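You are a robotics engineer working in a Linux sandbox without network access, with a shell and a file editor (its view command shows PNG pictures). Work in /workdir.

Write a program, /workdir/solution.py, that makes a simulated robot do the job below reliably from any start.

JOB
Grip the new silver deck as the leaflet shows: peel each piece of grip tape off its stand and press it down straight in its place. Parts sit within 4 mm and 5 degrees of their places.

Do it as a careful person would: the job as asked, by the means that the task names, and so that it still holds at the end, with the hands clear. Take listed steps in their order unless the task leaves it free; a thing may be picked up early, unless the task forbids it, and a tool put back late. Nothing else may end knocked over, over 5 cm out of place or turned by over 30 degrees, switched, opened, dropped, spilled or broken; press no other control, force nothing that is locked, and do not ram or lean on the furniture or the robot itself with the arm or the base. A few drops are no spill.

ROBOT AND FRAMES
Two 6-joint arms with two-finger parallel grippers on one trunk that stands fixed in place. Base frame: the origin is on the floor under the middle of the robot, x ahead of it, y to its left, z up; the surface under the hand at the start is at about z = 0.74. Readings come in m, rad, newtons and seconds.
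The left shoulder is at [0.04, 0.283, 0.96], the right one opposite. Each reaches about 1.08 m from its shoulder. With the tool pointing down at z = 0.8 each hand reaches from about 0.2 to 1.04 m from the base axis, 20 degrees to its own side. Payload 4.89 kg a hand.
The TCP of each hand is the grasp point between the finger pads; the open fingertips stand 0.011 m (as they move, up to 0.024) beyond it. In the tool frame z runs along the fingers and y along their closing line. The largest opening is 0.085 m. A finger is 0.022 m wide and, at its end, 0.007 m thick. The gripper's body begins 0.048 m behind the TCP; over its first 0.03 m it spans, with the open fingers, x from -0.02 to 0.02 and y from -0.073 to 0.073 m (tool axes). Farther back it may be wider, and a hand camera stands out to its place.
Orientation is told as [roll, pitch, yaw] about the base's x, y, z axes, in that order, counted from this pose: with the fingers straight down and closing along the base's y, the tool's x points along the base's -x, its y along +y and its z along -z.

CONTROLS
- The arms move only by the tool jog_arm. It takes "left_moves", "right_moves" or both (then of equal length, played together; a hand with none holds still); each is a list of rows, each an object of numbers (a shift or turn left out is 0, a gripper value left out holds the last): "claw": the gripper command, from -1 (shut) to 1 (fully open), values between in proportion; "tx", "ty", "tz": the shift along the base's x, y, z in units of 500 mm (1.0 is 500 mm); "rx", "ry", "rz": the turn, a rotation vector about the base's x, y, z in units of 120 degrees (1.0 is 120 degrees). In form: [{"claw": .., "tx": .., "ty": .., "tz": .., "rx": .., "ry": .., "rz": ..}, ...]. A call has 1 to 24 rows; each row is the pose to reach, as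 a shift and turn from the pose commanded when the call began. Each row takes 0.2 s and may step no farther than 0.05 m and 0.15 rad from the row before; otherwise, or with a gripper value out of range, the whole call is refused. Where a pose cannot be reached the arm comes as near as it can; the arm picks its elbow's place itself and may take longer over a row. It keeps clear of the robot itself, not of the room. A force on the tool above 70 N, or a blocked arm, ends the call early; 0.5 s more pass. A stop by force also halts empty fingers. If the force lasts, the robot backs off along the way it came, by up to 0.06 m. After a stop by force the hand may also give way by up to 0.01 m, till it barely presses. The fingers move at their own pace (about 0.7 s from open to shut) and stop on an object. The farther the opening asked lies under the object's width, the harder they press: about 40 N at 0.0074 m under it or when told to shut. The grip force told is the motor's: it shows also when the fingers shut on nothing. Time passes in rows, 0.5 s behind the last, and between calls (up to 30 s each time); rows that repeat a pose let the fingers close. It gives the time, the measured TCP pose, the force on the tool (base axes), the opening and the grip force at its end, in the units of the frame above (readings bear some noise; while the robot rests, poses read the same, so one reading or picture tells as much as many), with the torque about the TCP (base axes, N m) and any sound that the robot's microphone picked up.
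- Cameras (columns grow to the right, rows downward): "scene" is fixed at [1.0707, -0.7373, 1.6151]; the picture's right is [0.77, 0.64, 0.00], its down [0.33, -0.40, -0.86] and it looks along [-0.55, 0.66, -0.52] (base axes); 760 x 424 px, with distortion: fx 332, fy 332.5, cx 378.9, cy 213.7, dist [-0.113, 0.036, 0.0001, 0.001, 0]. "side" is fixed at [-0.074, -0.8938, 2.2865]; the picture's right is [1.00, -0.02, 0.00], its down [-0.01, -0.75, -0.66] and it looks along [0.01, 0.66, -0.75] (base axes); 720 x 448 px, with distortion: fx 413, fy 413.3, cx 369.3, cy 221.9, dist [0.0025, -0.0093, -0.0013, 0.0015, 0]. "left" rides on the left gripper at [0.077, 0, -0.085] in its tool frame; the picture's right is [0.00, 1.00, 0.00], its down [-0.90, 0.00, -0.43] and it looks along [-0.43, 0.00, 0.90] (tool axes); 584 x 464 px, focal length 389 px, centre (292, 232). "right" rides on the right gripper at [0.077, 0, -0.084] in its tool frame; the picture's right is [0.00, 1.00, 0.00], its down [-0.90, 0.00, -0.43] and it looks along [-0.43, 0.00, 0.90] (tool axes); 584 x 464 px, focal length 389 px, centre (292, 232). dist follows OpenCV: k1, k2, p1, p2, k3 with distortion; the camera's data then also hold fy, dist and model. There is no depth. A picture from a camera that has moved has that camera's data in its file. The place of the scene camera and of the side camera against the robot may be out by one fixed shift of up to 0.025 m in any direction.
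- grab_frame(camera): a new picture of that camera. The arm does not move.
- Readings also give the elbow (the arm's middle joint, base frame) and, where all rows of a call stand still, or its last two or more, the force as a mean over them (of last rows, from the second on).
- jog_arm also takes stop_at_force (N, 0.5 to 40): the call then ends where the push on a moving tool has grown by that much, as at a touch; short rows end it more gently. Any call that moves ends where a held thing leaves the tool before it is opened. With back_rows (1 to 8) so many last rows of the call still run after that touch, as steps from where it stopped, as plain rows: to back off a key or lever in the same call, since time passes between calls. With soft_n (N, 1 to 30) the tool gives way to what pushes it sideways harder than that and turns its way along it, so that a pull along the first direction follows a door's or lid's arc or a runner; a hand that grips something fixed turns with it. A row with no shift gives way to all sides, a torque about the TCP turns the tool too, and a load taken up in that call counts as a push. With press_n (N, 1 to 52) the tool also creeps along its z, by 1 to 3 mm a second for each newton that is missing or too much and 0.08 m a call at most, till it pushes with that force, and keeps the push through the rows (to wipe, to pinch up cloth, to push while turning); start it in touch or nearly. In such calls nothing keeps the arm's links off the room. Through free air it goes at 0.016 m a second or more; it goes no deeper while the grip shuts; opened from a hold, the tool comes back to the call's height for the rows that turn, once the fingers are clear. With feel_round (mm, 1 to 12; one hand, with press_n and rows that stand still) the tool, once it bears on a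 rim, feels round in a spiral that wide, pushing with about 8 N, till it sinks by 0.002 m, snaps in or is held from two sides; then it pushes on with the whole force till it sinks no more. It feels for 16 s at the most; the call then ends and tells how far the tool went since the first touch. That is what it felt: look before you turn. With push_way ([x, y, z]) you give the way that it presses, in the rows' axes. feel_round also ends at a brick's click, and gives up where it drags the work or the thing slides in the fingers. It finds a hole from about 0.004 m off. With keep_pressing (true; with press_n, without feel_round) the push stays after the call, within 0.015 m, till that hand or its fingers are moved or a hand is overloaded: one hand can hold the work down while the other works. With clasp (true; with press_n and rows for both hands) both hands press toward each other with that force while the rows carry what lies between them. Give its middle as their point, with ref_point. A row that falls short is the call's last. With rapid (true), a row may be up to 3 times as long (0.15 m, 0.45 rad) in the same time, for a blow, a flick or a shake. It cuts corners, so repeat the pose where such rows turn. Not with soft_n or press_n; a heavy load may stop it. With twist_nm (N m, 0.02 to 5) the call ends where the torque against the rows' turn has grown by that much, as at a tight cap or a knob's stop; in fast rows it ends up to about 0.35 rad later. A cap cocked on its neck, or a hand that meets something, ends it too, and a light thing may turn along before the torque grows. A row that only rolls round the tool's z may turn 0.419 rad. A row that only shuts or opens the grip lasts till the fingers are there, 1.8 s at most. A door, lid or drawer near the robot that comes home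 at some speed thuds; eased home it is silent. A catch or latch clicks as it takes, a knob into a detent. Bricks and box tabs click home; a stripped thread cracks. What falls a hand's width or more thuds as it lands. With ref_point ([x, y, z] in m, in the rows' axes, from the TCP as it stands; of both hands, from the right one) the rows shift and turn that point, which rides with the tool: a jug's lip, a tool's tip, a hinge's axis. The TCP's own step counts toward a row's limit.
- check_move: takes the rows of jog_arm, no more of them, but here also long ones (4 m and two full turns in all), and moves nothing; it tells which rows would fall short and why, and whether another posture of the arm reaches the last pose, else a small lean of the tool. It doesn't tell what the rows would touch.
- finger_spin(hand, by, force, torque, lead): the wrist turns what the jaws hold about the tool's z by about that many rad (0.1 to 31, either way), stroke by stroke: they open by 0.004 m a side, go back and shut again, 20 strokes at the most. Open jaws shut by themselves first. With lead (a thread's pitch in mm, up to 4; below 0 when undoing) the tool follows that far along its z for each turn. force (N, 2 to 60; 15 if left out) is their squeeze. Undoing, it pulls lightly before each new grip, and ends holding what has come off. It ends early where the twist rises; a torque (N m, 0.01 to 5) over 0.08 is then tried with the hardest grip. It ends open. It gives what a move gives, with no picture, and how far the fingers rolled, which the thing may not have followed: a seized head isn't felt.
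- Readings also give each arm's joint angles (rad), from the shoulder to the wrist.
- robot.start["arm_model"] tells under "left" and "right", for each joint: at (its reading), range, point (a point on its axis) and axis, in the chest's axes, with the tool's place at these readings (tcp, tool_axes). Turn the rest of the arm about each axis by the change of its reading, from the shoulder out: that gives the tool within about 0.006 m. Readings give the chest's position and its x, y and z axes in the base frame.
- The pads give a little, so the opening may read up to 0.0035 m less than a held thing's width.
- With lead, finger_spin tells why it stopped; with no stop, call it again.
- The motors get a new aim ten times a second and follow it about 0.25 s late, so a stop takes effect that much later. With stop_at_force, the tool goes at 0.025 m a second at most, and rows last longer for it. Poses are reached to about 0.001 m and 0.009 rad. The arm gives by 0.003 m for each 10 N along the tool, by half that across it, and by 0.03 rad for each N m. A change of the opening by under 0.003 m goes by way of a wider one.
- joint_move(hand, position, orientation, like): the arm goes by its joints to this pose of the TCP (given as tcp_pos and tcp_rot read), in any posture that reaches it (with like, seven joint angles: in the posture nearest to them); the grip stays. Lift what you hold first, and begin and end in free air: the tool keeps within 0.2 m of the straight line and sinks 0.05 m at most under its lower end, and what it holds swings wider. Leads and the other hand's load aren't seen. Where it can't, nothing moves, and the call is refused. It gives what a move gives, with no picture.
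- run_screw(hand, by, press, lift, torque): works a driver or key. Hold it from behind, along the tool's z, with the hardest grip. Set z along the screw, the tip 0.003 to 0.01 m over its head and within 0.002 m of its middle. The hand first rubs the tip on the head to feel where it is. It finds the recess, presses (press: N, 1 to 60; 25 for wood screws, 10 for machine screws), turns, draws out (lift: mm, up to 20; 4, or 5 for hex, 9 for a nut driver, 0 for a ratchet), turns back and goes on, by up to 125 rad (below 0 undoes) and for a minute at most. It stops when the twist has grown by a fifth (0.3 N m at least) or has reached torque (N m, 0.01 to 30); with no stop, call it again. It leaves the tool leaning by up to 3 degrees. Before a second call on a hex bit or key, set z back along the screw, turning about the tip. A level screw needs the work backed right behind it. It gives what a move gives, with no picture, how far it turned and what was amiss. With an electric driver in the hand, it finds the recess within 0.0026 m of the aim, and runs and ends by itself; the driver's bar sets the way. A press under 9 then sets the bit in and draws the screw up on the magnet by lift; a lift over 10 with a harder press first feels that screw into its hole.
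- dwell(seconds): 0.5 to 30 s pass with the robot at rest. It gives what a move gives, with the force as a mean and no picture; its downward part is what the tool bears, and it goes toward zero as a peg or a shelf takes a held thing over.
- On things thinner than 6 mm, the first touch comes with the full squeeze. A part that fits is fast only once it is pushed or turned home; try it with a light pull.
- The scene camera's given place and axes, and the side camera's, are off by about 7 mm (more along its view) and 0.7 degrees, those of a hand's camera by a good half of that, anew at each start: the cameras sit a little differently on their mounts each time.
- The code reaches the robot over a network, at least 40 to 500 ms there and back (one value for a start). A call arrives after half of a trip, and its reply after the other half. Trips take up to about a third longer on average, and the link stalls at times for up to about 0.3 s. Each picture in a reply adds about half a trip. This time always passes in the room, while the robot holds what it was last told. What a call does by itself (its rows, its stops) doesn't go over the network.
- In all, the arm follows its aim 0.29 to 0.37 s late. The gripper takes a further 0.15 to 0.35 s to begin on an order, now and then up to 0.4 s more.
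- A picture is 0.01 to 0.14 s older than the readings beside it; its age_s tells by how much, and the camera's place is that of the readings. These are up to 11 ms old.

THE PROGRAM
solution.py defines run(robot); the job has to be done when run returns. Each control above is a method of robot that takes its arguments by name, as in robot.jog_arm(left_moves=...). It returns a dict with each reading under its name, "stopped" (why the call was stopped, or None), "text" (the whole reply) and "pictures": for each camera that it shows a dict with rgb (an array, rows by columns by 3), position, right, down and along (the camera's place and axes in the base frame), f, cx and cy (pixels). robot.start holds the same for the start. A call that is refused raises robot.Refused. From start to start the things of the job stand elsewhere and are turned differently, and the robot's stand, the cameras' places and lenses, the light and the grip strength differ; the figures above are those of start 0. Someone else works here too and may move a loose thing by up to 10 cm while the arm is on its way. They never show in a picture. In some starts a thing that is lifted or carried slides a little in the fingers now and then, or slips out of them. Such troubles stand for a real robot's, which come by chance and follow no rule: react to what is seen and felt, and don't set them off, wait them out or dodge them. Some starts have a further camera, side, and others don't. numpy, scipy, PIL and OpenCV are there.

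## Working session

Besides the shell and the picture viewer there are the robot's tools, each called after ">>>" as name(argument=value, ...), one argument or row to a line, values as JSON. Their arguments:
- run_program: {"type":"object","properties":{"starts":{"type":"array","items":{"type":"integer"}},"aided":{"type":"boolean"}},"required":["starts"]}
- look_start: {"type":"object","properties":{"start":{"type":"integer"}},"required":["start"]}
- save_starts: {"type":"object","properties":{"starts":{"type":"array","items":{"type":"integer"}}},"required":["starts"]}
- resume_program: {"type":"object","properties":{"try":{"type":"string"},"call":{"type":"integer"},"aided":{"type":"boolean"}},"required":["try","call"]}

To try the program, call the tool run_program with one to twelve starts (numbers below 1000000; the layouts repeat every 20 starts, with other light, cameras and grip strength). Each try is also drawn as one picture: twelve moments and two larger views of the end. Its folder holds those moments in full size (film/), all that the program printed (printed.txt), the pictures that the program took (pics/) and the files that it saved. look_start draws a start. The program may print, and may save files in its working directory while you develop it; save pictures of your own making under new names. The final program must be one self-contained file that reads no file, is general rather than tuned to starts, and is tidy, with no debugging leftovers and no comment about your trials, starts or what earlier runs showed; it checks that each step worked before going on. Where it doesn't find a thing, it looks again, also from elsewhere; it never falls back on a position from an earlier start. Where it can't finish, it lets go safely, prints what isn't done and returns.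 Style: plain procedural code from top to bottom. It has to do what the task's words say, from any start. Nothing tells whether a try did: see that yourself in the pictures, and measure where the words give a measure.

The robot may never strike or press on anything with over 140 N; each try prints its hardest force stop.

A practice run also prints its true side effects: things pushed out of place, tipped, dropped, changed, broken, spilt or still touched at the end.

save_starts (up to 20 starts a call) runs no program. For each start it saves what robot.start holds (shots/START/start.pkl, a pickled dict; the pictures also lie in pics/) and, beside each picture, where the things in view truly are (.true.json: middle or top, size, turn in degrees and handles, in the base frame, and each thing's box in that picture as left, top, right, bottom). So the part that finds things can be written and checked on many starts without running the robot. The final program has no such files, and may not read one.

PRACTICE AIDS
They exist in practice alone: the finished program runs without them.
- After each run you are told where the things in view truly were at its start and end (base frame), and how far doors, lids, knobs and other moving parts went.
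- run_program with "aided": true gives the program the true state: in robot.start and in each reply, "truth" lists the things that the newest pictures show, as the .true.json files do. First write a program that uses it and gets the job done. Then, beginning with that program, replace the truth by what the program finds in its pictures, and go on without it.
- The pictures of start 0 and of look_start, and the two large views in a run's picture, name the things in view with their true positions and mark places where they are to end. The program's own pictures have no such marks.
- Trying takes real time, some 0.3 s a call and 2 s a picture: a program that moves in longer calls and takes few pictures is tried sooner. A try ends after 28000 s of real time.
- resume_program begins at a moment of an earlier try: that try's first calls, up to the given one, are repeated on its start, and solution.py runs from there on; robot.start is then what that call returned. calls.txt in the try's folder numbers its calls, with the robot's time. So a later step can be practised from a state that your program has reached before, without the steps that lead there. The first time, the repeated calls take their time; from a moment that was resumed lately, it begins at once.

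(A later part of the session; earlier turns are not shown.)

>>> run_program(
  starts=[0,8,11,17,18,13,15,19,3,5,12,4],
)

```text
start 0: the program ran to its end; ended at 811 s after 278 calls; force stops 0; side effects: none; picture: runs/021_start0/film.png
truly, at the start (base frame, m): black grip tape strip middle [0.572, 0.367, 0.812], turned -90.0 degrees; black grip tape strip middle [0.57, 0.272, 0.812], turned -90.0 degrees; blue grip tape heel piece middle [0.571, -0.112, 0.811], turned -90.0 degrees; black grip tape chevron middle [0.571, 0.173, 0.811], turned -90.0 degrees; blue grip tape chevron middle [0.571, -0.297, 0.811], turned -90.0 degrees; red grip tape chevron middle [0.571, -0.015, 0.811], turned -90.0 degrees; blue grip tape chevron middle [0.571, -0.391, 0.811], turned -90.0 degrees; black grip tape chevron middle [0.571, -0.203, 0.811], turned -90.0 degrees; blue grip tape toe piece middle [0.571, 0.079, 0.811], turned -90.0 degrees; grease pot middle [0.826, -0.555, 0.762], turned -100.0 degrees; threadlock dropper middle [0.926, -0.56, 0.779], turned 90.0 degrees; grip tape kit board middle [0.666, -0.02, 0.776], turned -90.0 degrees
truly, at the end (base frame, m): black grip tape strip middle [0.721, 0.233, 0.78], turned -90.0 degrees; black grip tape strip middle [0.784, 0.233, 0.78], turned -90.0 degrees; blue grip tape heel piece middle [0.752, 0.155, 0.78], turned -90.0 degrees; black grip tape chevron middle [0.752, 0.108, 0.78], turned -90.0 degrees; blue grip tape chevron middle [0.751, 0.057, 0.78], turned -90.0 degrees; red grip tape chevron middle [0.752, 0.006, 0.78], turned -90.0 degrees; blue grip tape chevron middle [0.75, -0.044, 0.78], turned -90.0 degrees; black grip tape chevron middle [0.752, -0.094, 0.78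], turned -90.0 degrees; blue grip tape toe piece middle [0.752, -0.145, 0.78], turned -90.0 degrees; white axle bolt pack middle [0.646, 0.65, 0.751], turned -86.0 degrees
All nine pieces are pressed down in their places.

start 8: the program ran to its end; ended at 755 s after 274 calls; force stops 0; side effects: none; picture: runs/021_start8/film.png
truly, at the start (base frame, m): black grip tape strip middle [0.572, 0.317, 0.812], turned -90.0 degrees; black grip tape strip middle [0.57, 0.222, 0.812], turned -90.0 degrees; blue grip tape heel piece middle [0.571, -0.162, 0.811], turned -90.0 degrees; black grip tape chevron middle [0.571, 0.123, 0.811], turned -90.0 degrees; blue grip tape chevron middle [0.571, -0.347, 0.811], turned -90.0 degrees; red grip tape chevron middle [0.571, -0.065, 0.811], turned -90.0 degrees; blue grip tape chevron middle [0.571, -0.441, 0.811], turned -90.0 degrees; black grip tape chevron middle [0.571, -0.253, 0.811], turned -90.0 degrees; blue grip tape toe piece middle [0.571, 0.029, 0.811], turned -90.0 degrees; grip tape kit board middle [0.666, -0.07, 0.776], turned -90.0 degrees; new silver scooter deck middle [0.751, -0.091, 0.856], turned -90.0 degrees
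truly, at the end (base frame, m): black grip tape strip middle [0.718, 0.182, 0.78], turned -88.0 degrees; black grip tape strip middle [0.783, 0.183, 0.78], turned -90.0 degrees; blue grip tape heel piece middle [0.752, 0.106, 0.78], turned -90.0 degrees; black grip tape chevron middle [0.752, 0.059, 0.78], turned -90.0 degrees; blue grip tape chevron middle [0.751, 0.009, 0.78], turned -90.0 degrees; red grip tape chevron middle [0.751, -0.042, 0.78], turned -90.0 degrees; blue grip tape chevron middle [0.751, -0.092, 0.78], turned -90.0 degrees; black grip tape chevron middle [0.75, -0.142, 0.78], turned -90.0 degrees; blue grip tape toe piece middle [0.75, -0.193, 0.78], turned -90.0 degrees; white axle bolt pack middle [0.646, 0.6, 0.751], turned -86.0 degrees
All nine pieces are pressed down in their places.

start 11: the program ran to its end; ended at 808 s after 306 calls; force stops 1, the hardest at 70 N; side effects: none; picture: runs/021_start11/film.png
truly, at the start (base frame, m): black grip tape strip middle [0.572, 0.267, 0.812], turned -90.0 degrees; black grip tape strip middle [0.57, 0.172, 0.812], turned -90.0 degrees; blue grip tape heel piece middle [0.571, -0.212, 0.811], turned -90.0 degrees; black grip tape chevron middle [0.571, 0.072, 0.811], turned -90.0 degrees; blue grip tape chevron middle [0.571, -0.398, 0.811], turned -90.0 degrees; red grip tape chevron middle [0.571, -0.116, 0.811], turned -90.0 degrees; blue grip tape chevron middle [0.571, -0.492, 0.811], turned -90.0 degrees; black grip tape chevron middle [0.571, -0.304, 0.811], turned -90.0 degrees; blue grip tape toe piece middle [0.571, -0.021, 0.811], turned -90.0 degrees; grip tape kit board middle [0.666, -0.12, 0.776], turned -90.0 degrees; new silver scooter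 deck middle [0.751, -0.141, 0.856], turned -90.0 degrees; grease pot middle [0.826, -0.655, 0.762], turned -100.0 degrees
truly, at the end (base frame, m): black grip tape strip middle [0.72, 0.133, 0.78], turned -90.0 degrees; black grip tape strip middle [0.783, 0.132, 0.78], turned -91.0 degrees; blue grip tape heel piece middle [0.752, 0.056, 0.78], turned -90.0 degrees; black grip tape chevron middle [0.75, 0.007, 0.78], turned -90.0 degrees; blue grip tape chevron middle [0.751, -0.042, 0.78], turned -90.0 degrees; red grip tape chevron middle [0.75, -0.091, 0.78], turned -90.0 degrees; blue grip tape chevron middle [0.749, -0.142, 0.78], turned -89.0 degrees; black grip tape chevron middle [0.751, -0.192, 0.78], turned -90.0 degrees; blue grip tape toe piece middle [0.75, -0.244, 0.78], turned -91.0 degrees; white axle bolt pack middle [0.646, 0.55, 0.751], turned -86.0 degrees
All nine pieces are pressed down in their places.

start 17: the program ran to its end; ended at 833 s after 298 calls; force stops 0; side effects: none; picture: runs/021_start17/film.png
truly, at the start (base frame, m): black grip tape strip middle [0.722, 0.267, 0.812], turned -90.0 degrees; black grip tape strip middle [0.72, 0.172, 0.812], turned -90.0 degrees; blue grip tape heel piece middle [0.721, -0.212, 0.811], turned -90.0 degrees; black grip tape chevron middle [0.721, 0.072, 0.811], turned -90.0 degrees; blue grip tape chevron middle [0.721, -0.398, 0.811], turned -90.0 degrees; red grip tape chevron middle [0.721, -0.116, 0.811], turned -90.0 degrees; blue grip tape chevron middle [0.721, -0.492, 0.811], turned -90.0 degrees; black grip tape chevron middle [0.721, -0.304, 0.811], turned -90.0 degrees; blue grip tape toe piece middle [0.721, -0.021, 0.811], turned -90.0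 degrees; grip tape kit board middle [0.816, -0.12, 0.776], turned -90.0 degrees
truly, at the end (base frame, m): black grip tape strip middle [0.869, 0.131, 0.78], turned -90.0 degrees; black grip tape strip middle [0.933, 0.126, 0.78], turned -89.0 degrees; blue grip tape heel piece middle [0.901, 0.055, 0.78], turned -90.0 degrees; black grip tape chevron middle [0.899, 0.007, 0.78], turned -90.0 degrees; blue grip tape chevron middle [0.901, -0.045, 0.78], turned -90.0 degrees; red grip tape chevron middle [0.902, -0.095, 0.78], turned -90.0 degrees; blue grip tape chevron middle [0.902, -0.145, 0.78], turned -90.0 degrees; black grip tape chevron middle [0.903, -0.195, 0.78], turned -90.0 degrees; blue grip tape toe piece middle [0.903, -0.246, 0.78], turned -90.0 degrees; white axle bolt pack middle [0.796, 0.55, 0.751], turned -86.0 degrees
All nine pieces are pressed down in their places.

start 18: the program ran to its end; ended at 774 s after 284 calls; force stops 0; side effects: none; picture: runs/021_start18/film.png
truly, at the start (base frame, m): black grip tape strip middle [0.772, 0.367, 0.812], turned -90.0 degrees; black grip tape strip middle [0.77, 0.272, 0.812], turned -90.0 degrees; blue grip tape heel piece middle [0.771, -0.112, 0.811], turned -90.0 degrees; black grip tape chevron middle [0.771, 0.173, 0.811], turned -90.0 degrees; blue grip tape chevron middle [0.771, -0.297, 0.811], turned -90.0 degrees; red grip tape chevron middle [0.771, -0.015, 0.811], turned -90.0 degrees; blue grip tape chevron middle [0.771, -0.391, 0.811], turned -90.0 degrees; black grip tape chevron middle [0.771, -0.203, 0.811], turned -90.0 degrees; blue grip tape toe piece middle [0.771, 0.079, 0.811], turned -90.0 degrees
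truly, at the end (base frame, m): black grip tape strip middle [0.921, 0.233, 0.78], turned -90.0 degrees; black grip tape strip middle [0.983, 0.233, 0.78], turned -90.0 degrees; blue grip tape heel piece middle [0.951, 0.155, 0.781], turned -90.0 degrees; black grip tape chevron middle [0.952, 0.109, 0.78], turned -90.0 degrees; blue grip tape chevron middle [0.952, 0.059, 0.78], turned -90.0 degrees; red grip tape chevron middle [0.951, 0.007, 0.78], turned -90.0 degrees; blue grip tape chevron middle [0.952, -0.043, 0.78], turned -90.0 degrees; black grip tape chevron middle [0.95, -0.093, 0.78], turned -90.0 degrees; blue grip tape toe piece middle [0.953, -0.143, 0.78], turned -90.0 degrees
All nine pieces are pressed down in their places.

start 13: the program ran to its end; ended at 791 s after 308 calls; force stops 0; side effects: none; picture: runs/021_start13/film.png
truly, at the start (base frame, m): black grip tape strip middle [0.622, 0.367, 0.812], turned -90.0 degrees; black grip tape strip middle [0.62, 0.272, 0.812], turned -90.0 degrees; blue grip tape heel piece middle [0.621, -0.112, 0.811], turned -90.0 degrees; black grip tape chevron middle [0.621, 0.173, 0.811], turned -90.0 degrees; blue grip tape chevron middle [0.621, -0.297, 0.811], turned -90.0 degrees; red grip tape chevron middle [0.621, -0.015, 0.811], turned -90.0 degrees; blue grip tape chevron middle [0.621, -0.391, 0.811], turned -90.0 degrees; black grip tape chevron middle [0.621, -0.203, 0.811], turned -90.0 degrees; blue grip tape toe piece middle [0.621, 0.079, 0.811], turned -90.0 degrees; grip tape kit board middle [0.716, -0.02, 0.776], turned -90.0 degrees; new silver scooter deck middle [0.801, -0.041, 0.856], turned -90.0 degrees; grease pot middle [0.876, -0.555,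 0.762], turned -100.0 degrees
truly, at the end (base frame, m): black grip tape strip middle [0.768, 0.234, 0.78], turned -88.0 degrees; black grip tape strip middle [0.833, 0.234, 0.78], turned -90.0 degrees; blue grip tape heel piece middle [0.803, 0.155, 0.78], turned -89.0 degrees; black grip tape chevron middle [0.803, 0.107, 0.78], turned -90.0 degrees; blue grip tape chevron middle [0.801, 0.057, 0.78], turned -90.0 degrees; red grip tape chevron middle [0.8, 0.007, 0.78], turned -90.0 degrees; blue grip tape chevron middle [0.801, -0.045, 0.78], turned -90.0 degrees; black grip tape chevron middle [0.803, -0.094, 0.78], turned -90.0 degrees; blue grip tape toe piece middle [0.803, -0.145, 0.78], turned -90.0 degrees; white axle bolt pack middle [0.696, 0.65, 0.751], turned -86.0 degrees
All nine pieces are pressed down in their places.

start 15: the program ran to its end; ended at 816 s after 316 calls; force stops 2, the hardest at 70 N; side effects: none; picture: runs/021_start15/film.png
truly, at the start (base frame, m): black grip tape strip middle [0.572, 0.367, 0.812], turned -90.0 degrees; black grip tape strip middle [0.57, 0.272, 0.812], turned -90.0 degrees; blue grip tape heel piece middle [0.571, -0.112, 0.811], turned -90.0 degrees; black grip tape chevron middle [0.571, 0.172, 0.811], turned -90.0 degrees; blue grip tape chevron middle [0.571, -0.298, 0.811], turned -90.0 degrees; red grip tape chevron middle [0.571, -0.016, 0.811], turned -90.0 degrees; blue grip tape chevron middle [0.571, -0.392, 0.811], turned -90.0 degrees; black grip tape chevron middle [0.571, -0.204, 0.811], turned -90.0 degrees; blue grip tape toe piece middle [0.571, 0.079, 0.811], turned -90.0 degrees; grip tape kit board middle [0.666, -0.02, 0.776], turned -90.0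 degrees; new silver scooter deck middle [0.751, -0.041, 0.856], turned -90.0 degrees
truly, at the end (base frame, m): black grip tape strip middle [0.719, 0.233, 0.78], turned -90.0 degrees; black grip tape strip middle [0.782, 0.235, 0.78], turned -91.0 degrees; blue grip tape heel piece middle [0.751, 0.156, 0.78], turned -90.0 degrees; black grip tape chevron middle [0.751, 0.109, 0.78], turned -90.0 degrees; blue grip tape chevron middle [0.752, 0.058, 0.78], turned -90.0 degrees; red grip tape chevron middle [0.749, 0.007, 0.78], turned -90.0 degrees; blue grip tape chevron middle [0.752, -0.042, 0.78], turned -90.0 degrees; black grip tape chevron middle [0.752, -0.093, 0.78], turned -90.0 degrees; blue grip tape toe piece middle [0.753, -0.143, 0.78], turned -90.0 degrees; white axle bolt pack middle [0.646, 0.65, 0.751], turned -86.0 degrees
All nine pieces are pressed down in their places.

start 19: the program ran to its end; ended at 717 s after 286 calls; force stops 0; side effects: none; picture: runs/021_start19/film.png
truly, at the start (base frame, m): black grip tape strip middle [0.672, 0.367, 0.812], turned -90.0 degrees; black grip tape strip middle [0.67, 0.272, 0.812], turned -90.0 degrees; blue grip tape heel piece middle [0.671, -0.112, 0.811], turned -90.0 degrees; black grip tape chevron middle [0.671, 0.172, 0.811], turned -90.0 degrees; blue grip tape chevron middle [0.671, -0.298, 0.811], turned -90.0 degrees; red grip tape chevron middle [0.671, -0.016, 0.811], turned -90.0 degrees; blue grip tape chevron middle [0.671, -0.392, 0.811], turned -90.0 degrees; black grip tape chevron middle [0.671, -0.204, 0.811], turned -90.0 degrees; blue grip tape toe piece middle [0.671, 0.079, 0.811], turned -90.0 degrees
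truly, at the end (base frame, m): black grip tape strip middle [0.819, 0.233, 0.78], turned -90.0 degrees; black grip tape strip middle [0.882, 0.232, 0.78], turned -90.0 degrees; blue grip tape heel piece middle [0.852, 0.154, 0.78], turned -90.0 degrees; black grip tape chevron middle [0.852, 0.108, 0.78], turned -90.0 degrees; blue grip tape chevron middle [0.85, 0.056, 0.78], turned -90.0 degrees; red grip tape chevron middle [0.853, 0.006, 0.78], turned -90.0 degrees; blue grip tape chevron middle [0.85, -0.044, 0.78], turned -90.0 degrees; black grip tape chevron middle [0.851, -0.095, 0.78], turned -90.0 degrees; blue grip tape toe piece middle [0.85, -0.144, 0.78], turned -90.0 degrees; white axle bolt pack middle [0.746, 0.65, 0.751], turned -86.0 degrees
All nine pieces are pressed down in their places.

start 3: the program ran to its end; ended at 909 s after 307 calls; force stops 0; side effects: none; picture: runs/021_start3/film.png
truly, at the start (base frame, m): black grip tape strip middle [0.722, 0.467, 0.812], turned -90.0 degrees; black grip tape strip middle [0.72, 0.372, 0.812], turned -90.0 degrees; blue grip tape heel piece middle [0.721, -0.012, 0.811], turned -90.0 degrees; black grip tape chevron middle [0.721, 0.272, 0.811], turned -90.0 degrees; blue grip tape chevron middle [0.721, -0.198, 0.811], turned -90.0 degrees; red grip tape chevron middle [0.721, 0.084, 0.811], turned -90.0 degrees; blue grip tape chevron middle [0.721, -0.292, 0.811], turned -90.0 degrees; black grip tape chevron middle [0.721, -0.104, 0.811], turned -90.0 degrees; blue grip tape toe piece middle [0.721, 0.179, 0.811], turned -90.0 degrees; grip tape kit board middle [0.816, 0.08, 0.776], turned -90.0 degrees
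truly, at the end (base frame, m): black grip tape strip middle [0.869, 0.332, 0.78], turned -90.0 degrees; black grip tape strip middle [0.932, 0.333, 0.78], turned -90.0 degrees; blue grip tape heel piece middle [0.902, 0.255, 0.78], turned -90.0 degrees; black grip tape chevron middle [0.901, 0.207, 0.78], turned -90.0 degrees; blue grip tape chevron middle [0.903, 0.159, 0.78], turned -90.0 degrees; red grip tape chevron middle [0.903, 0.107, 0.78], turned -90.0 degrees; blue grip tape chevron middle [0.902, 0.055, 0.78], turned -90.0 degrees; black grip tape chevron middle [0.902, 0.005, 0.78], turned -90.0 degrees; blue grip tape toe piece middle [0.902, -0.044, 0.78], turned -90.0 degrees
All nine pieces are pressed down in their places.

start 5: the program ran to its end; ended at 720 s after 275 calls; force stops 0; side effects: none; picture: runs/021_start5/film.png
truly, at the start (base frame, m): black grip tape strip middle [0.622, 0.417, 0.812], turned -90.0 degrees; black grip tape strip middle [0.62, 0.322, 0.812], turned -90.0 degrees; blue grip tape heel piece middle [0.621, -0.062, 0.811], turned -90.0 degrees; black grip tape chevron middle [0.621, 0.222, 0.811], turned -90.0 degrees; blue grip tape chevron middle [0.621, -0.248, 0.811], turned -90.0 degrees; red grip tape chevron middle [0.621, 0.034, 0.811], turned -90.0 degrees; blue grip tape chevron middle [0.621, -0.342, 0.811], turned -90.0 degrees; black grip tape chevron middle [0.621, -0.154, 0.811], turned -90.0 degrees; blue grip tape toe piece middle [0.621, 0.129, 0.811], turned -90.0 degrees; new silver scooter deck middle [0.801, 0.009, 0.856], turned -90.0 degrees
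truly, at the end (base frame, m): black grip tape strip middle [0.769, 0.282, 0.78], turned -90.0 degrees; black grip tape strip middle [0.832, 0.283, 0.78], turned -88.0 degrees; blue grip tape heel piece middle [0.803, 0.207, 0.78], turned -90.0 degrees; black grip tape chevron middle [0.803, 0.158, 0.78], turned -90.0 degrees; blue grip tape chevron middle [0.802, 0.108, 0.78], turned -90.0 degrees; red grip tape chevron middle [0.801, 0.057, 0.78], turned -90.0 degrees; blue grip tape chevron middle [0.801, 0.008, 0.78], turned -90.0 degrees; black grip tape chevron middle [0.799, -0.043, 0.78], turned -90.0 degrees; blue grip tape toe piece middle [0.802, -0.093, 0.78], turned -90.0 degrees; white axle bolt pack middle [0.696, 0.7, 0.751], turned -86.0 degrees
All nine pieces are pressed down in their places.

start 12: the program ran to its end; ended at 852 s after 324 calls; force stops 2, the hardest at 70 N; side effects: none; picture: runs/021_start12/film.png
truly, at the start (base frame, m): black grip tape strip middle [0.672, 0.267, 0.812], turned -90.0 degrees; black grip tape strip middle [0.67, 0.172, 0.812], turned -90.0 degrees; blue grip tape heel piece middle [0.671, -0.212, 0.811], turned -90.0 degrees; black grip tape chevron middle [0.671, 0.073, 0.811], turned -90.0 degrees; blue grip tape chevron middle [0.671, -0.397, 0.811], turned -90.0 degrees; red grip tape chevron middle [0.671, -0.115, 0.811], turned -90.0 degrees; blue grip tape chevron middle [0.671, -0.491, 0.811], turned -90.0 degrees; black grip tape chevron middle [0.671, -0.303, 0.811], turned -90.0 degrees; blue grip tape toe piece middle [0.671, -0.021, 0.811], turned -90.0 degrees; grip tape kit board middle [0.766, -0.12, 0.776], turned -90.0 degrees; new silver scooter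 deck middle [0.851, -0.141, 0.856], turned -90.0 degrees
truly, at the end (base frame, m): black grip tape strip middle [0.819, 0.133, 0.78], turned -90.0 degrees; black grip tape strip middle [0.882, 0.133, 0.78], turned -90.0 degrees; blue grip tape heel piece middle [0.851, 0.058, 0.78], turned -90.0 degrees; black grip tape chevron middle [0.85, 0.009, 0.78], turned -90.0 degrees; blue grip tape chevron middle [0.853, -0.041, 0.78], turned -90.0 degrees; red grip tape chevron middle [0.853, -0.092, 0.78], turned -90.0 degrees; blue grip tape chevron middle [0.851, -0.143, 0.78], turned -90.0 degrees; black grip tape chevron middle [0.853, -0.193, 0.78], turned -90.0 degrees; blue grip tape toe piece middle [0.852, -0.242, 0.78], turned -90.0 degrees; white axle bolt pack middle [0.746, 0.55, 0.751], turned -86.0 degrees
All nine pieces are pressed down in their places.

start 4: the program ran to its end; ended at 827 s after 303 calls; force stops 0; side effects: none; picture: runs/021_start4/film.png
truly, at the start (base frame, m): black grip tape strip middle [0.622, 0.317, 0.812], turned -90.0 degrees; black grip tape strip middle [0.62, 0.222, 0.812], turned -90.0 degrees; blue grip tape heel piece middle [0.621, -0.162, 0.811], turned -90.0 degrees; black grip tape chevron middle [0.621, 0.123, 0.811], turned -90.0 degrees; blue grip tape chevron middle [0.621, -0.347, 0.811], turned -90.0 degrees; red grip tape chevron middle [0.621, -0.065, 0.811], turned -90.0 degrees; blue grip tape chevron middle [0.621, -0.441, 0.811], turned -90.0 degrees; black grip tape chevron middle [0.621, -0.253, 0.811], turned -90.0 degrees; blue grip tape toe piece middle [0.621, 0.029, 0.811], turned -90.0 degrees; grip tape kit board middle [0.716, -0.07, 0.776], turned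 -90.0 degrees
truly, at the end (base frame, m): black grip tape strip middle [0.769, 0.183, 0.78], turned -90.0 degrees; black grip tape strip middle [0.833, 0.183, 0.78], turned -89.0 degrees; blue grip tape heel piece middle [0.802, 0.106, 0.78], turned -90.0 degrees; black grip tape chevron middle [0.8, 0.059, 0.78], turned -90.0 degrees; blue grip tape chevron middle [0.8, 0.009, 0.781], turned -90.0 degrees; red grip tape chevron middle [0.801, -0.041, 0.78], turned -91.0 degrees; blue grip tape chevron middle [0.802, -0.093, 0.78], turned -90.0 degrees; black grip tape chevron middle [0.806, -0.142, 0.78], turned -90.0 degrees; blue grip tape toe piece middle [0.801, -0.195, 0.78], turned -90.0 degrees; white axle bolt pack middle [0.696, 0.6, 0.751], turned -86.0 degrees
All nine pieces are pressed down in their places.
```

```bash
cd /workdir && python3 dev/stats.py 021; grep -H -B3 -A3 STOP runs/021_start*/log.txt | cut -c1-220
```

```text
strips 24 lays 1.54
  first        mean [ 0.2 -1.  -0.4] sd [1.1 0.6 0.7] max [2.6 2.2 2.2]
  last         mean [ 0.  -0.6 -0.1] sd [0.6 0.6 0.7] max [1.1 1.4 2.1]
  jump         mean [-0.1  0.1  0.2] sd [0.5 1.  0.7] max [1.2 4.5 2.1]
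  released     mean [-0.1 -0.5  0.1] sd [0.6 1.2 0.7] max [1.2 5.5 2. ]
  press shift  mean [0.1 0.2 0.1] sd [0.6 0.5 0.1] max [1.4 1.2 0.5]
  pressed      mean [ 0.  -0.3  0.2] sd [0.7 1.2 0.6] max [1.2 5.2 1.8]
     runs/021_start17 1 last [ 0.6 -0.9  0.4] rel [ 0.6 -5.5  0.8] pr [ 0.8 -5.2  0.7]
wide 84 lays 1.79
  first        mean [ 0.5 -0.1  0.1] sd [1.6 0.9 0.3] max [5.  2.1 0.9]
  last         mean [ 0.3 -0.   0.1] sd [0.8 0.7 0.3] max [1.8 2.  0.7]
  jump         mean [0.1 0.  0.1] sd [0.8 0.2 0.3] max [5.1 0.8 1. ]
  released     mean [ 0.4 -0.   0.1] sd [1.1 0.7 0.3] max [4.7 2.1 1.3]
  press shift  mean [ 0.3 -0.  -0.1] sd [0.4 0.2 0.2] max [1.  0.6 0.9]
  pressed      mean [ 0.7 -0.   0. ] sd [1.2 0.8 0.2] max [5.4 2.  0.7]
     runs/021_start3 4 last [1.1 2.  0.2] rel [1.8 2.1 0.5] pr [2.3 2.  0.5]
     runs/021_start3 6 last [ 0.7 -1.3 -0.4] rel [ 1.4 -1.3 -0.1] pr [ 2.1 -1.4 -0.1]
     runs/021_start4 7 last [-0.5  1.2 -0.5] rel [ 4.7  1.2 -0.2] pr [ 5.4  1.3 -0.2]
     runs/021_start12 7 last [ 1.8 -0.3 -0.2] rel [ 1.8 -0.4 -0.2] pr [ 2.5 -0.3 -0.1]
     runs/021_start15 5 last [ 0.5 -0.9  0.7] rel [-2.9 -1.  -0.2] pr [-3.  -0.8 -0.2]
     runs/021_start17 8 last [ 0.8 -0.6 -0.1] rel [ 1.5 -0.9 -0.1] pr [ 2.5 -1.3  0.1]
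runs/021_start11/log.txt-  press 90 11.0 [-5.0, -1.2, 21.1]
runs/021_start11/log.txt-  press 90 12.2 [-7.2, 0.1, 23.2]
runs/021_start11/log.txt-  press 90 12.5 [-5.3, 2.3, 26.4]
runs/021_start11/log.txt:STOP right stopped in row 23 (right hand): the force on the tool passed its limit at 70 N (the readings are from after the stop); the commanded pose is now the measured one [-0.3, -0.4, 0.7] []
runs/021_start11/log.txt-  press 90 11.6 [-0.3, -0.4, 0.7]
runs/021_start11/log.txt-  press 90 20.0 [-7.1, 2.3, 41.7]
runs/021_start11/log.txt-  pressed [-0.49  0.88  0.04] 528.1
--
runs/021_start12/log.txt-  press 90 9.0 [-5.2, -0.6, 15.1]
runs/021_start12/log.txt-  press 90 12.6 [-6.8, -1.3, 22.7]
runs/021_start12/log.txt-  press 90 13.1 [-6.2, 0.5, 24.2]
runs/021_start12/log.txt:STOP right stopped in row 17 (right hand): the force on the tool passed its limit at 70 N (the readings are from after the stop); the commanded pose is now the measured one [-0.3, -0.3, 0.6] []
runs/021_start12/log.txt-  press 90 13.0 [-0.3, -0.3, 0.6]
runs/021_start12/log.txt:STOP right stopped in row 11 (right hand): the force on the tool passed its limit at 70 N (the readings are from after the stop); the commanded pose is now the measured one [0.6, 0.2, 1.9] []
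runs/021_start12/log.txt-  press 90 20.0 [0.6, 0.2, 1.9]
runs/021_start12/log.txt-  press 90 20.0 [-14.1, 1.3, 41.9]
runs/021_start12/log.txt-  press 90 12.8 [-7.6, 0.7, 24.4]
--
runs/021_start15/log.txt-  released [ 0.09 -0.34  0.13]
runs/021_start15/log.txt-  press 90 9.0 [-2.1, 2.4, 16.8]
runs/021_start15/log.txt-  press 90 11.9 [-6.5, 5.4, 26.2]
runs/021_start15/log.txt:STOP left stopped in row 17 (left hand): the force on the tool passed its limit at 70 N (the readings are from after the stop); the commanded pose is now the measured one [0.8, -0.4, 1.0] []
runs/021_start15/log.txt-  press 90 11.0 [0.8, -0.4, 1.0]
runs/021_start15/log.txt:STOP left stopped in row 17 (left hand): the force on the tool passed its limit at 70 N (the readings are from after the stop); the commanded pose is now the measured one [-0.2, -0.8, -0.1] []
runs/021_start15/log.txt-  press 90 20.0 [-0.2, -0.8, -0.1]
runs/021_start15/log.txt-  press 90 20.0 [-7.4, 2.5, 37.5]
runs/021_start15/log.txt-  press 90 14.6 [-5.5, 1.6, 30.3]
--
runs/021_start15/log.txt-  pressed [ 0.32  0.46 -0.3 ] 369.1
runs/021_start15/log.txt-  grip blue chevron right 0 0.85
runs/021_start15/log.txt-  pick [ 0.35 -0.39  0.1 ] 378.7
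runs/021_start15/log.txt:STOP right None [0.3, 0.2, 0.2] ["right hand out of reach, approached as far as the arm can: row 6 (row 6: the arm would meet the robot's body; short by 0.006 m and 0.017 rad)"]
runs/021_start15/log.txt:STOP right None [-0.2, 0.1, 0.1] ["right hand out of reach, approached as far as the arm can: row 1 (row 1: the arm would meet the robot's body; short by 0.01 m and 0.035 rad)"]
runs/021_start15/log.txt-SHARES [0.99 0.94 0.95 0.81 0.97 0.94 0.98 0.67] level 779.5882522776457 deck [751.3  192.62   0.08] mounts [[1.91, -1.92, -2.52, -0.13, 0.18, -0.16], [-2.53, 1.55, 1.12, -0.05, -0.16, -0.06]] 5
runs/021_start15/log.txt-  grip blue chevron right -15 0.851
runs/021_start15/log.txt-  pick [ 0.7   0.73 -0.17] 446.3
```

```bash
cd /workdir && grep -v "  press " runs/021_start17/log.txt | head -50 | cut -c1-200; echo; grep -v "  press " runs/021_start4/log.txt | tail -42 | cut -c1-200
```

```text
SHARES [1.   0.84 0.99 0.88 0.95 0.88 0.99 0.95] level 779.7222557033858 deck [901.09  91.4   -0.14] mounts [[1.8, -2.47, 2.22, -0.27, -0.43, 0.35], [1.06, 0.78, -4.95, -0.09, -0.02, -0.0]] 9
  grip black near strip left 25 0.804
  pick [ 0.23  0.26 -0.56] 81.4
  shut 0.0007 [-0.2, 0.7, -0.2]
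  peeled 0.0007 [0.3, -0.1, 0.2]
  hover [0.71 0.8  0.04] 0.69 0.0007
  lay [ 0.48 -1.02 -0.05] 0.0007 [0.6, 1.6, 0.1]
  end [ 0.45 -1.04  0.05] deck [ 0.24  0.27 -0.12] 1.0 1.0 [ 0.08  0.25 -1.23]
  released [ 0.93 -1.04 -0.16]
  pressed [ 0.22 -0.51 -0.16] 137.4
  grip black far strip left 25 0.86
  pick [ 0.69 -0.29 -0.32] 143.0
  shut 0.0006 [0.3, -0.4, -0.1]
  peeled 0.0006 [0.9, 0.0, 0.4]
  hover [1.09 1.06 0.1 ] 0.72 0.0006
  lay [ 0.58 -0.92  0.42] 0.0006 [1.1, -0.7, 0.5]
  end [ 0.52 -0.94  0.47] deck [0.5  0.43 0.04] 1.0 1.0 [ 0.63 -0.31  0.11]
  released [ 0.61 -5.46  0.75]
  pressed [ 0.85 -5.16  0.65] 199.3
  grip blue heel piece left 0 0.924
  pick [ 1.23 -0.74 -0.05] 212.2
  shut 0.001 [1.1, 1.2, -0.2]
  peeled 0.001 [0.5, 0.4, 0.9]
  hover [ 0.61 -0.16  0.13] 1.0 0.001
  lay [ 0.47 -1.76 -0.03] 0.001 [5.6, -1.1, 3.3]
  end [ 0.46 -1.65 -0.15] deck [-0.06 -0.97  0.24] 0.91 1.0 [ 1.81 -0.54  0.39]
  lay [-0.09 -0.07 -0.17] 0.001 [6.0, -1.3, 1.7]
  end [-0.09  0.03 -0.28] deck [-0.02 -0.64  0.14] 0.91 1.0 [ 1.32 -0.24  1.36]
  released [ 0.12 -0.35 -0.16]
  pressed [ 0.37 -0.18 -0.18] 302.0
  grip black chevron left 0 0.948
  pick [ 0.95 -0.28  0.25] 305.9
  shut 0.0009 [-0.6, 0.5, 0.3]
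  peeled 0.0009 [-0.3, -0.8, -0.3]
  hover [0.63 0.4  0.22] 0.98 0.0009
  lay [ 0.74 -1.32  0.26] 0.0009 [3.8, 0.0, 0.3]
  end [ 0.74 -1.25  0.16] deck [0.34 0.18 0.17] 0.91 1.0 [ 1.82  0.72 -0.45]
  lay [-1.05  0.09 -0.29] 0.0009 [0.0, 2.8, 1.3]
  end [-1.06  0.24 -0.46] deck [0.8  0.11 0.09] 0.89 1.0 [ 1.23  1.63 -0.46]
  released [-0.87  0.1  -0.31]
  pressed [-0.44 -0.05 -0.28] 386.6
  grip blue chevron right 0 0.93
  pick [ 0.85 -0.53  0.21] 398.7
  shut 0.0009 [-0.1, 0.5, 0.1]
  peeled 0.0009 [1.1, 0.4, 0.1]
  hover [1.18 0.87 0.24] 0.93 0.0009
  lay [-0.71 -0.35  0.33] 0.0009 [3.8, 2.2, 0.6]
  end [-0.73 -0.17  0.14] deck [-0.28  0.93  0.27] 0.87 1.0 [1.35 0.27 1.05]
  released [-0.38 -0.48  0.39]
  pressed [ 0.12 -0.56  0.36] 463.6

  released [-1.47 -0.14 -0.1 ]
  pressed [-1.41  0.1  -0.07] 521.9
  grip red chevron right 0 0.834
  pick [ 0.57 -0.83  0.24] 525.7
  shut 0.0006 [1.7, 0.0, 3.3]
  peeled 0.0006 [-0.1, 0.8, -0.2]
  hover [0.1  1.09 0.12] 1.0 0.0006
  lay [-2.13 -1.99  0.11] 0.0006 [3.5, 1.6, 1.6]
  end [-2.14 -1.62 -0.35] deck [ 0.02  0.19 -0.04] 0.94 1.0 [-0.52 -0.7   1.73]
  lay [-0.41  1.4  -0.18] 0.0006 [1.6, 1.9, 2.3]
  end [-0.42  1.65 -0.5 ] deck [-0.02  0.37 -0.12] 0.91 1.0 [-0.58  0.86  1.82]
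  released [-0.94  1.42 -0.24]
  pressed [-0.8   1.41 -0.32] 600.5
  grip blue chevron right 0 0.808
  pick [1.76 0.26 0.34] 605.3
  shut 0.0009 [2.0, -0.6, 1.0]
  peeled 0.0009 [1.5, 1.3, 0.1]
  hover [0.45 1.56 0.1 ] 0.93 0.0009
  lay [ 0.86 -0.59  0.04] 0.0009 [7.8, 3.3, 2.5]
  end [ 0.84 -0.33 -0.24] deck [0.31 0.39 0.06] 0.92 1.0 [1.69 0.11 2.76]
  released [ 0.61 -0.61  0.05]
  pressed [ 0.77 -0.81  0.04] 666.8
  grip black chevron right 0 0.786
  pick [ 1.01 -0.03  0.33] 670.6
  shut 0.0007 [2.6, 0.7, 3.1]
  peeled 0.0007 [-0.1, 0.5, -0.6]
  hover [0.35 1.4  0.15] 0.98 0.0007
  lay [-2.5  -1.42  0.19] 0.0007 [0.9, 1.2, 1.1]
  end [-2.53 -1.12 -0.17] deck [0.48 0.67 0.06] 0.96 1.0 [-0.86 -1.43  1.82]
  lay [-0.47  1.18 -0.47] 0.0007 [4.5, 0.5, 0.6]
  end [-0.51  1.53 -0.84] deck [ 0.15  0.94 -0.06] 0.92 1.0 [-0.6  -0.01  2.13]
  released [ 4.66  1.22 -0.19]
  pressed [ 5.44  1.26 -0.18] 746.8
  grip blue toe piece right 0 0.766
  pick [ 0.08 -0.49  0.19] 750.8
  shut 0.0006 [0.9, 1.0, 0.1]
  peeled 0.0006 [-0.3, 0.1, -0.5]
  hover [0.62 0.71 0.35] 0.79 0.0006
  lay [ 0.58 -1.16 -0.15] 0.0006 [9.3, -1.5, 1.7]
  end [ 0.59 -0.94 -0.38] deck [0.49 0.07 0.22] 0.91 1.0 [ 1.68 -0.    1.56]
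  released [-0.01 -1.08 -0.13]
  pressed [ 1.03 -0.78 -0.09] 821.8
```

```bash
cd /workdir && ls runs/021_start4 runs/021_start4/pics | head -150 | tr '\n' ' '; echo; grep -n "grab\|" runs/021_start4/calls.txt | sed -n '238,275p' | cut -c1-260; cat dev/mont.py
```

```text
runs/021_start4: calls.txt film film.png log.txt pics printed.txt solution.py  runs/021_start4/pics: 000_left.json 000_left.png 000_right.json 000_right.png 000_scene.json 000_scene.png 000_side.json 000_side.png 005_left.json 005_left.png 008_left.json 008_left.png 010_left.json 010_left.png 013_left.json 013_left.png 015_left.json 015_left.png 019_right.json 019_right.png 021_right.json 021_right.png 024_right.json 024_right.png 027_right.json 027_right.png 032_left.json 032_left.png 039_left.json 039_left.png 041_left.json 041_left.png 045_left.json 045_left.png 050_left.json 050_left.png 060_left.json 060_left.png 063_left.json 063_left.png 070_left.json 070_left.png 072_left.json 072_left.png 076_left.json 076_left.png 081_left.json 081_left.png 085_left.json 085_left.png 096_left.json 096_left.png 102_left.json 102_left.png 107_left.json 107_left.png 110_left.json 110_left.png 113_left.json 113_left.png 119_left.json 119_left.png 125_left.json 125_left.png 131_left.json 131_left.png 136_left.json 136_left.png 149_left.json 149_left.png 152_left.json 152_left.png 158_left.json 158_left.png 160_left.json 160_left.png 163_left.json 163_left.png 169_left.json 169_left.png 173_left.json 173_left.png 184_left.json 184_left.png 188_right.json 188_right.png 194_right.json 194_right.png 196_right.json 196_right.png 199_right.json 199_right.png 205_right.json 205_right.png 210_right.json 210_right.png 215_right.json 215_right.png 225_right.json 225_right.png 228_right.json 228_right.png 233_right.json 233_right.png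 235_right.json 235_right.png 239_right.json 239_right.png 244_right.json 244_right.png 248_right.json 248_right.png 257_right.json 257_right.png 260_right.json 260_right.png 266_right.json 266_right.png 268_right.json 268_right.png 271_right.json 271_right.png 275_right.json 275_right.png 284_right.json 284_right.png 287_right.json 287_right.png 292_right.json 292_right.png 294_right.json 294_right.png 298_right.json 298_right.png 303_right.json 303_right.png 307_right.json 307_right.png 317_right.json 317_right.png 
238:238 647.9 s jog_arm
239:239 653.5 s jog_arm
240:240 659.2 s jog_arm
241:241 664.9 s jog_arm
242:242 666.8 s jog_arm
243:243 667.0 s grab_frame
244:244 667.4 s check_move
245:245 670.6 s jog_arm
246:246 670.8 s grab_frame
247:247 673.2 s jog_arm
248:248 675.3 s jog_arm
249:249 677.0 s jog_arm
250:250 681.2 s jog_arm
251:251 681.5 s grab_frame
252:252 685.1 s jog_arm
253:253 685.3 s grab_frame
254:254 691.2 s jog_arm
255:255 694.1 s jog_arm
256:256 694.3 s grab_frame
257:257 700.2 s jog_arm
258:258 701.6 s jog_arm
259:259 707.4 s jog_arm
260:260 709.8 s jog_arm
261:261 710.1 s grab_frame
262:262 711.8 s jog_arm
263:263 713.5 s jog_arm
264:264 715.6 s jog_arm
265:265 715.8 s grab_frame
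266:266 718.0 s jog_arm
267:267 720.0 s jog_arm
268:268 722.1 s jog_arm
269:269 727.8 s jog_arm
270:270 733.4 s jog_arm
271:271 739.2 s jog_arm
272:272 744.9 s jog_arm
273:273 746.8 s jog_arm
274:274 747.0 s grab_frame
275:275 747.3 s check_move
import sys,cv2,numpy as np
d=sys.argv[1]; names=sys.argv[2:]
ims=[]
for n in names:
    im=cv2.imread(f'{d}/{n}.png')[::-1,::-1]
    im=np.ascontiguousarray(np.clip(255*(im/255.)**0.7*1.1,0,255).astype(np.uint8))
    cv2.putText(im,n,(250,20),0,0.6,(0,255,255),2); ims.append(im)
c=3 if len(ims)>4 else 2
while len(ims)%c: ims.append(np.zeros_like(ims[0]))
cv2.imwrite('/workdir/tmp/x.png',np.vstack([np.hstack(ims[i:i+c]) for i in range(0,len(ims),c)]))
```

```bash
cd /workdir && python3 - <<'EOF'
import cv2,numpy as np
def L(d,n):
    im=cv2.imread(f'runs/{d}/pics/{n}.png')[::-1,::-1]
    im=np.ascontiguousarray(np.clip(255*(im/255.)**0.7*1.1,0,255).astype(np.uint8))
    cv2.putText(im,d[4:]+' '+n,(200,20),0,0.6,(0,255,255),2); return im
ims=[L('021_start4',n) for n in ('271_right','275_right','239_right','244_right')]
cv2.imwrite('tmp/x.png',np.vstack([np.hstack(ims[:2]),np.hstack(ims[2:])]))
EOF
grep -c . runs/021_start4/calls.txt; grep grab runs/021_start4/calls.txt | tail -16 | tr '\n' ';'
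```

```text
303
231 631.2 s grab_frame;235 637.9 s grab_frame;243 667.0 s grab_frame;246 670.8 s grab_frame;251 681.5 s grab_frame;253 685.3 s grab_frame;256 694.3 s grab_frame;261 710.1 s grab_frame;265 715.8 s grab_frame;274 747.0 s grab_frame;277 751.0 s grab_frame;282 761.8 s grab_frame;284 766.5 s grab_frame;287 775.4 s grab_frame;291 781.7 s grab_frame;302 822.0 s grab_frame;
```

View /workdir/tmp/x.png

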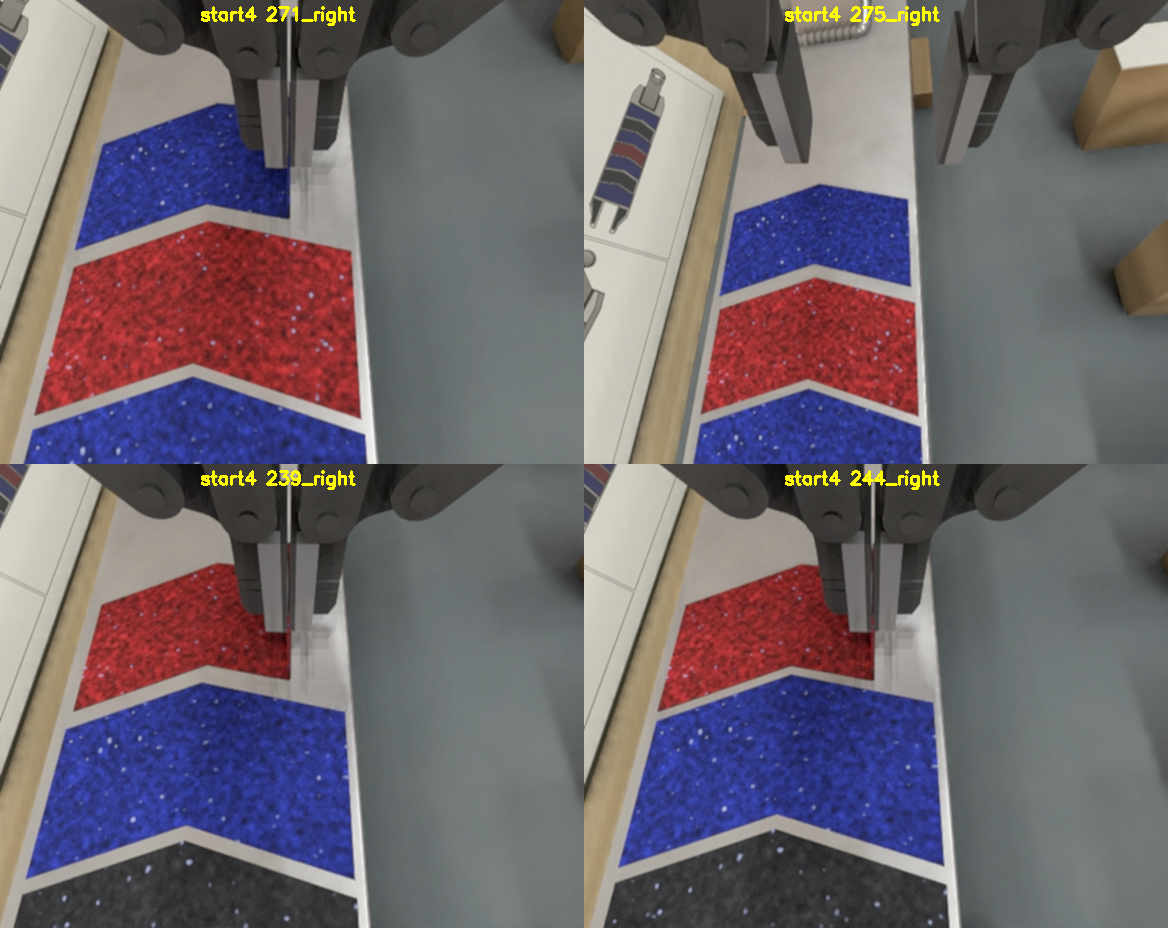

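```bash
cd /workdir && ls runs/021_start17/pics | grep png | sed -n '14,30p' | tr '\n' ' '; python3 - <<'EOF'
import cv2,numpy as np,glob
def L(d,n):
    im=cv2.imread(f'runs/{d}/pics/{n}.png')[::-1,::-1]
    im=np.ascontiguousarray(np.clip(255*(im/255.)**0.7*1.1,0,255).astype(np.uint8))
    cv2.putText(im,d[4:]+' '+n,(200,20),0,0.6,(0,255,255),2); return im
p=sorted(x.split('/')[-1][:-4] for x in glob.glob('runs/021_start17/pics/*.png'))
print(p[13:26])
ims=[L('021_start4',n) for n in ('303_right','307_right')]+[L('021_start17',n) for n in p[22:24]]
cv2.imwrite('tmp/x.png',np.vstack([np.hstack(ims[:2]),np.hstack(ims[2:])]))
EOF
```

```text
032_left.png 039_left.png 041_left.png 045_left.png 050_left.png 061_left.png 065_left.png 071_left.png 073_left.png 077_left.png 081_left.png 092_left.png 098_left.png 104_left.png 106_left.png 110_left.png 116_left.png ['032_left', '039_left', '041_left', '045_left', '050_left', '061_left', '065_left', '071_left', '073_left', '077_left', '081_left', '092_left', '098_left']
```

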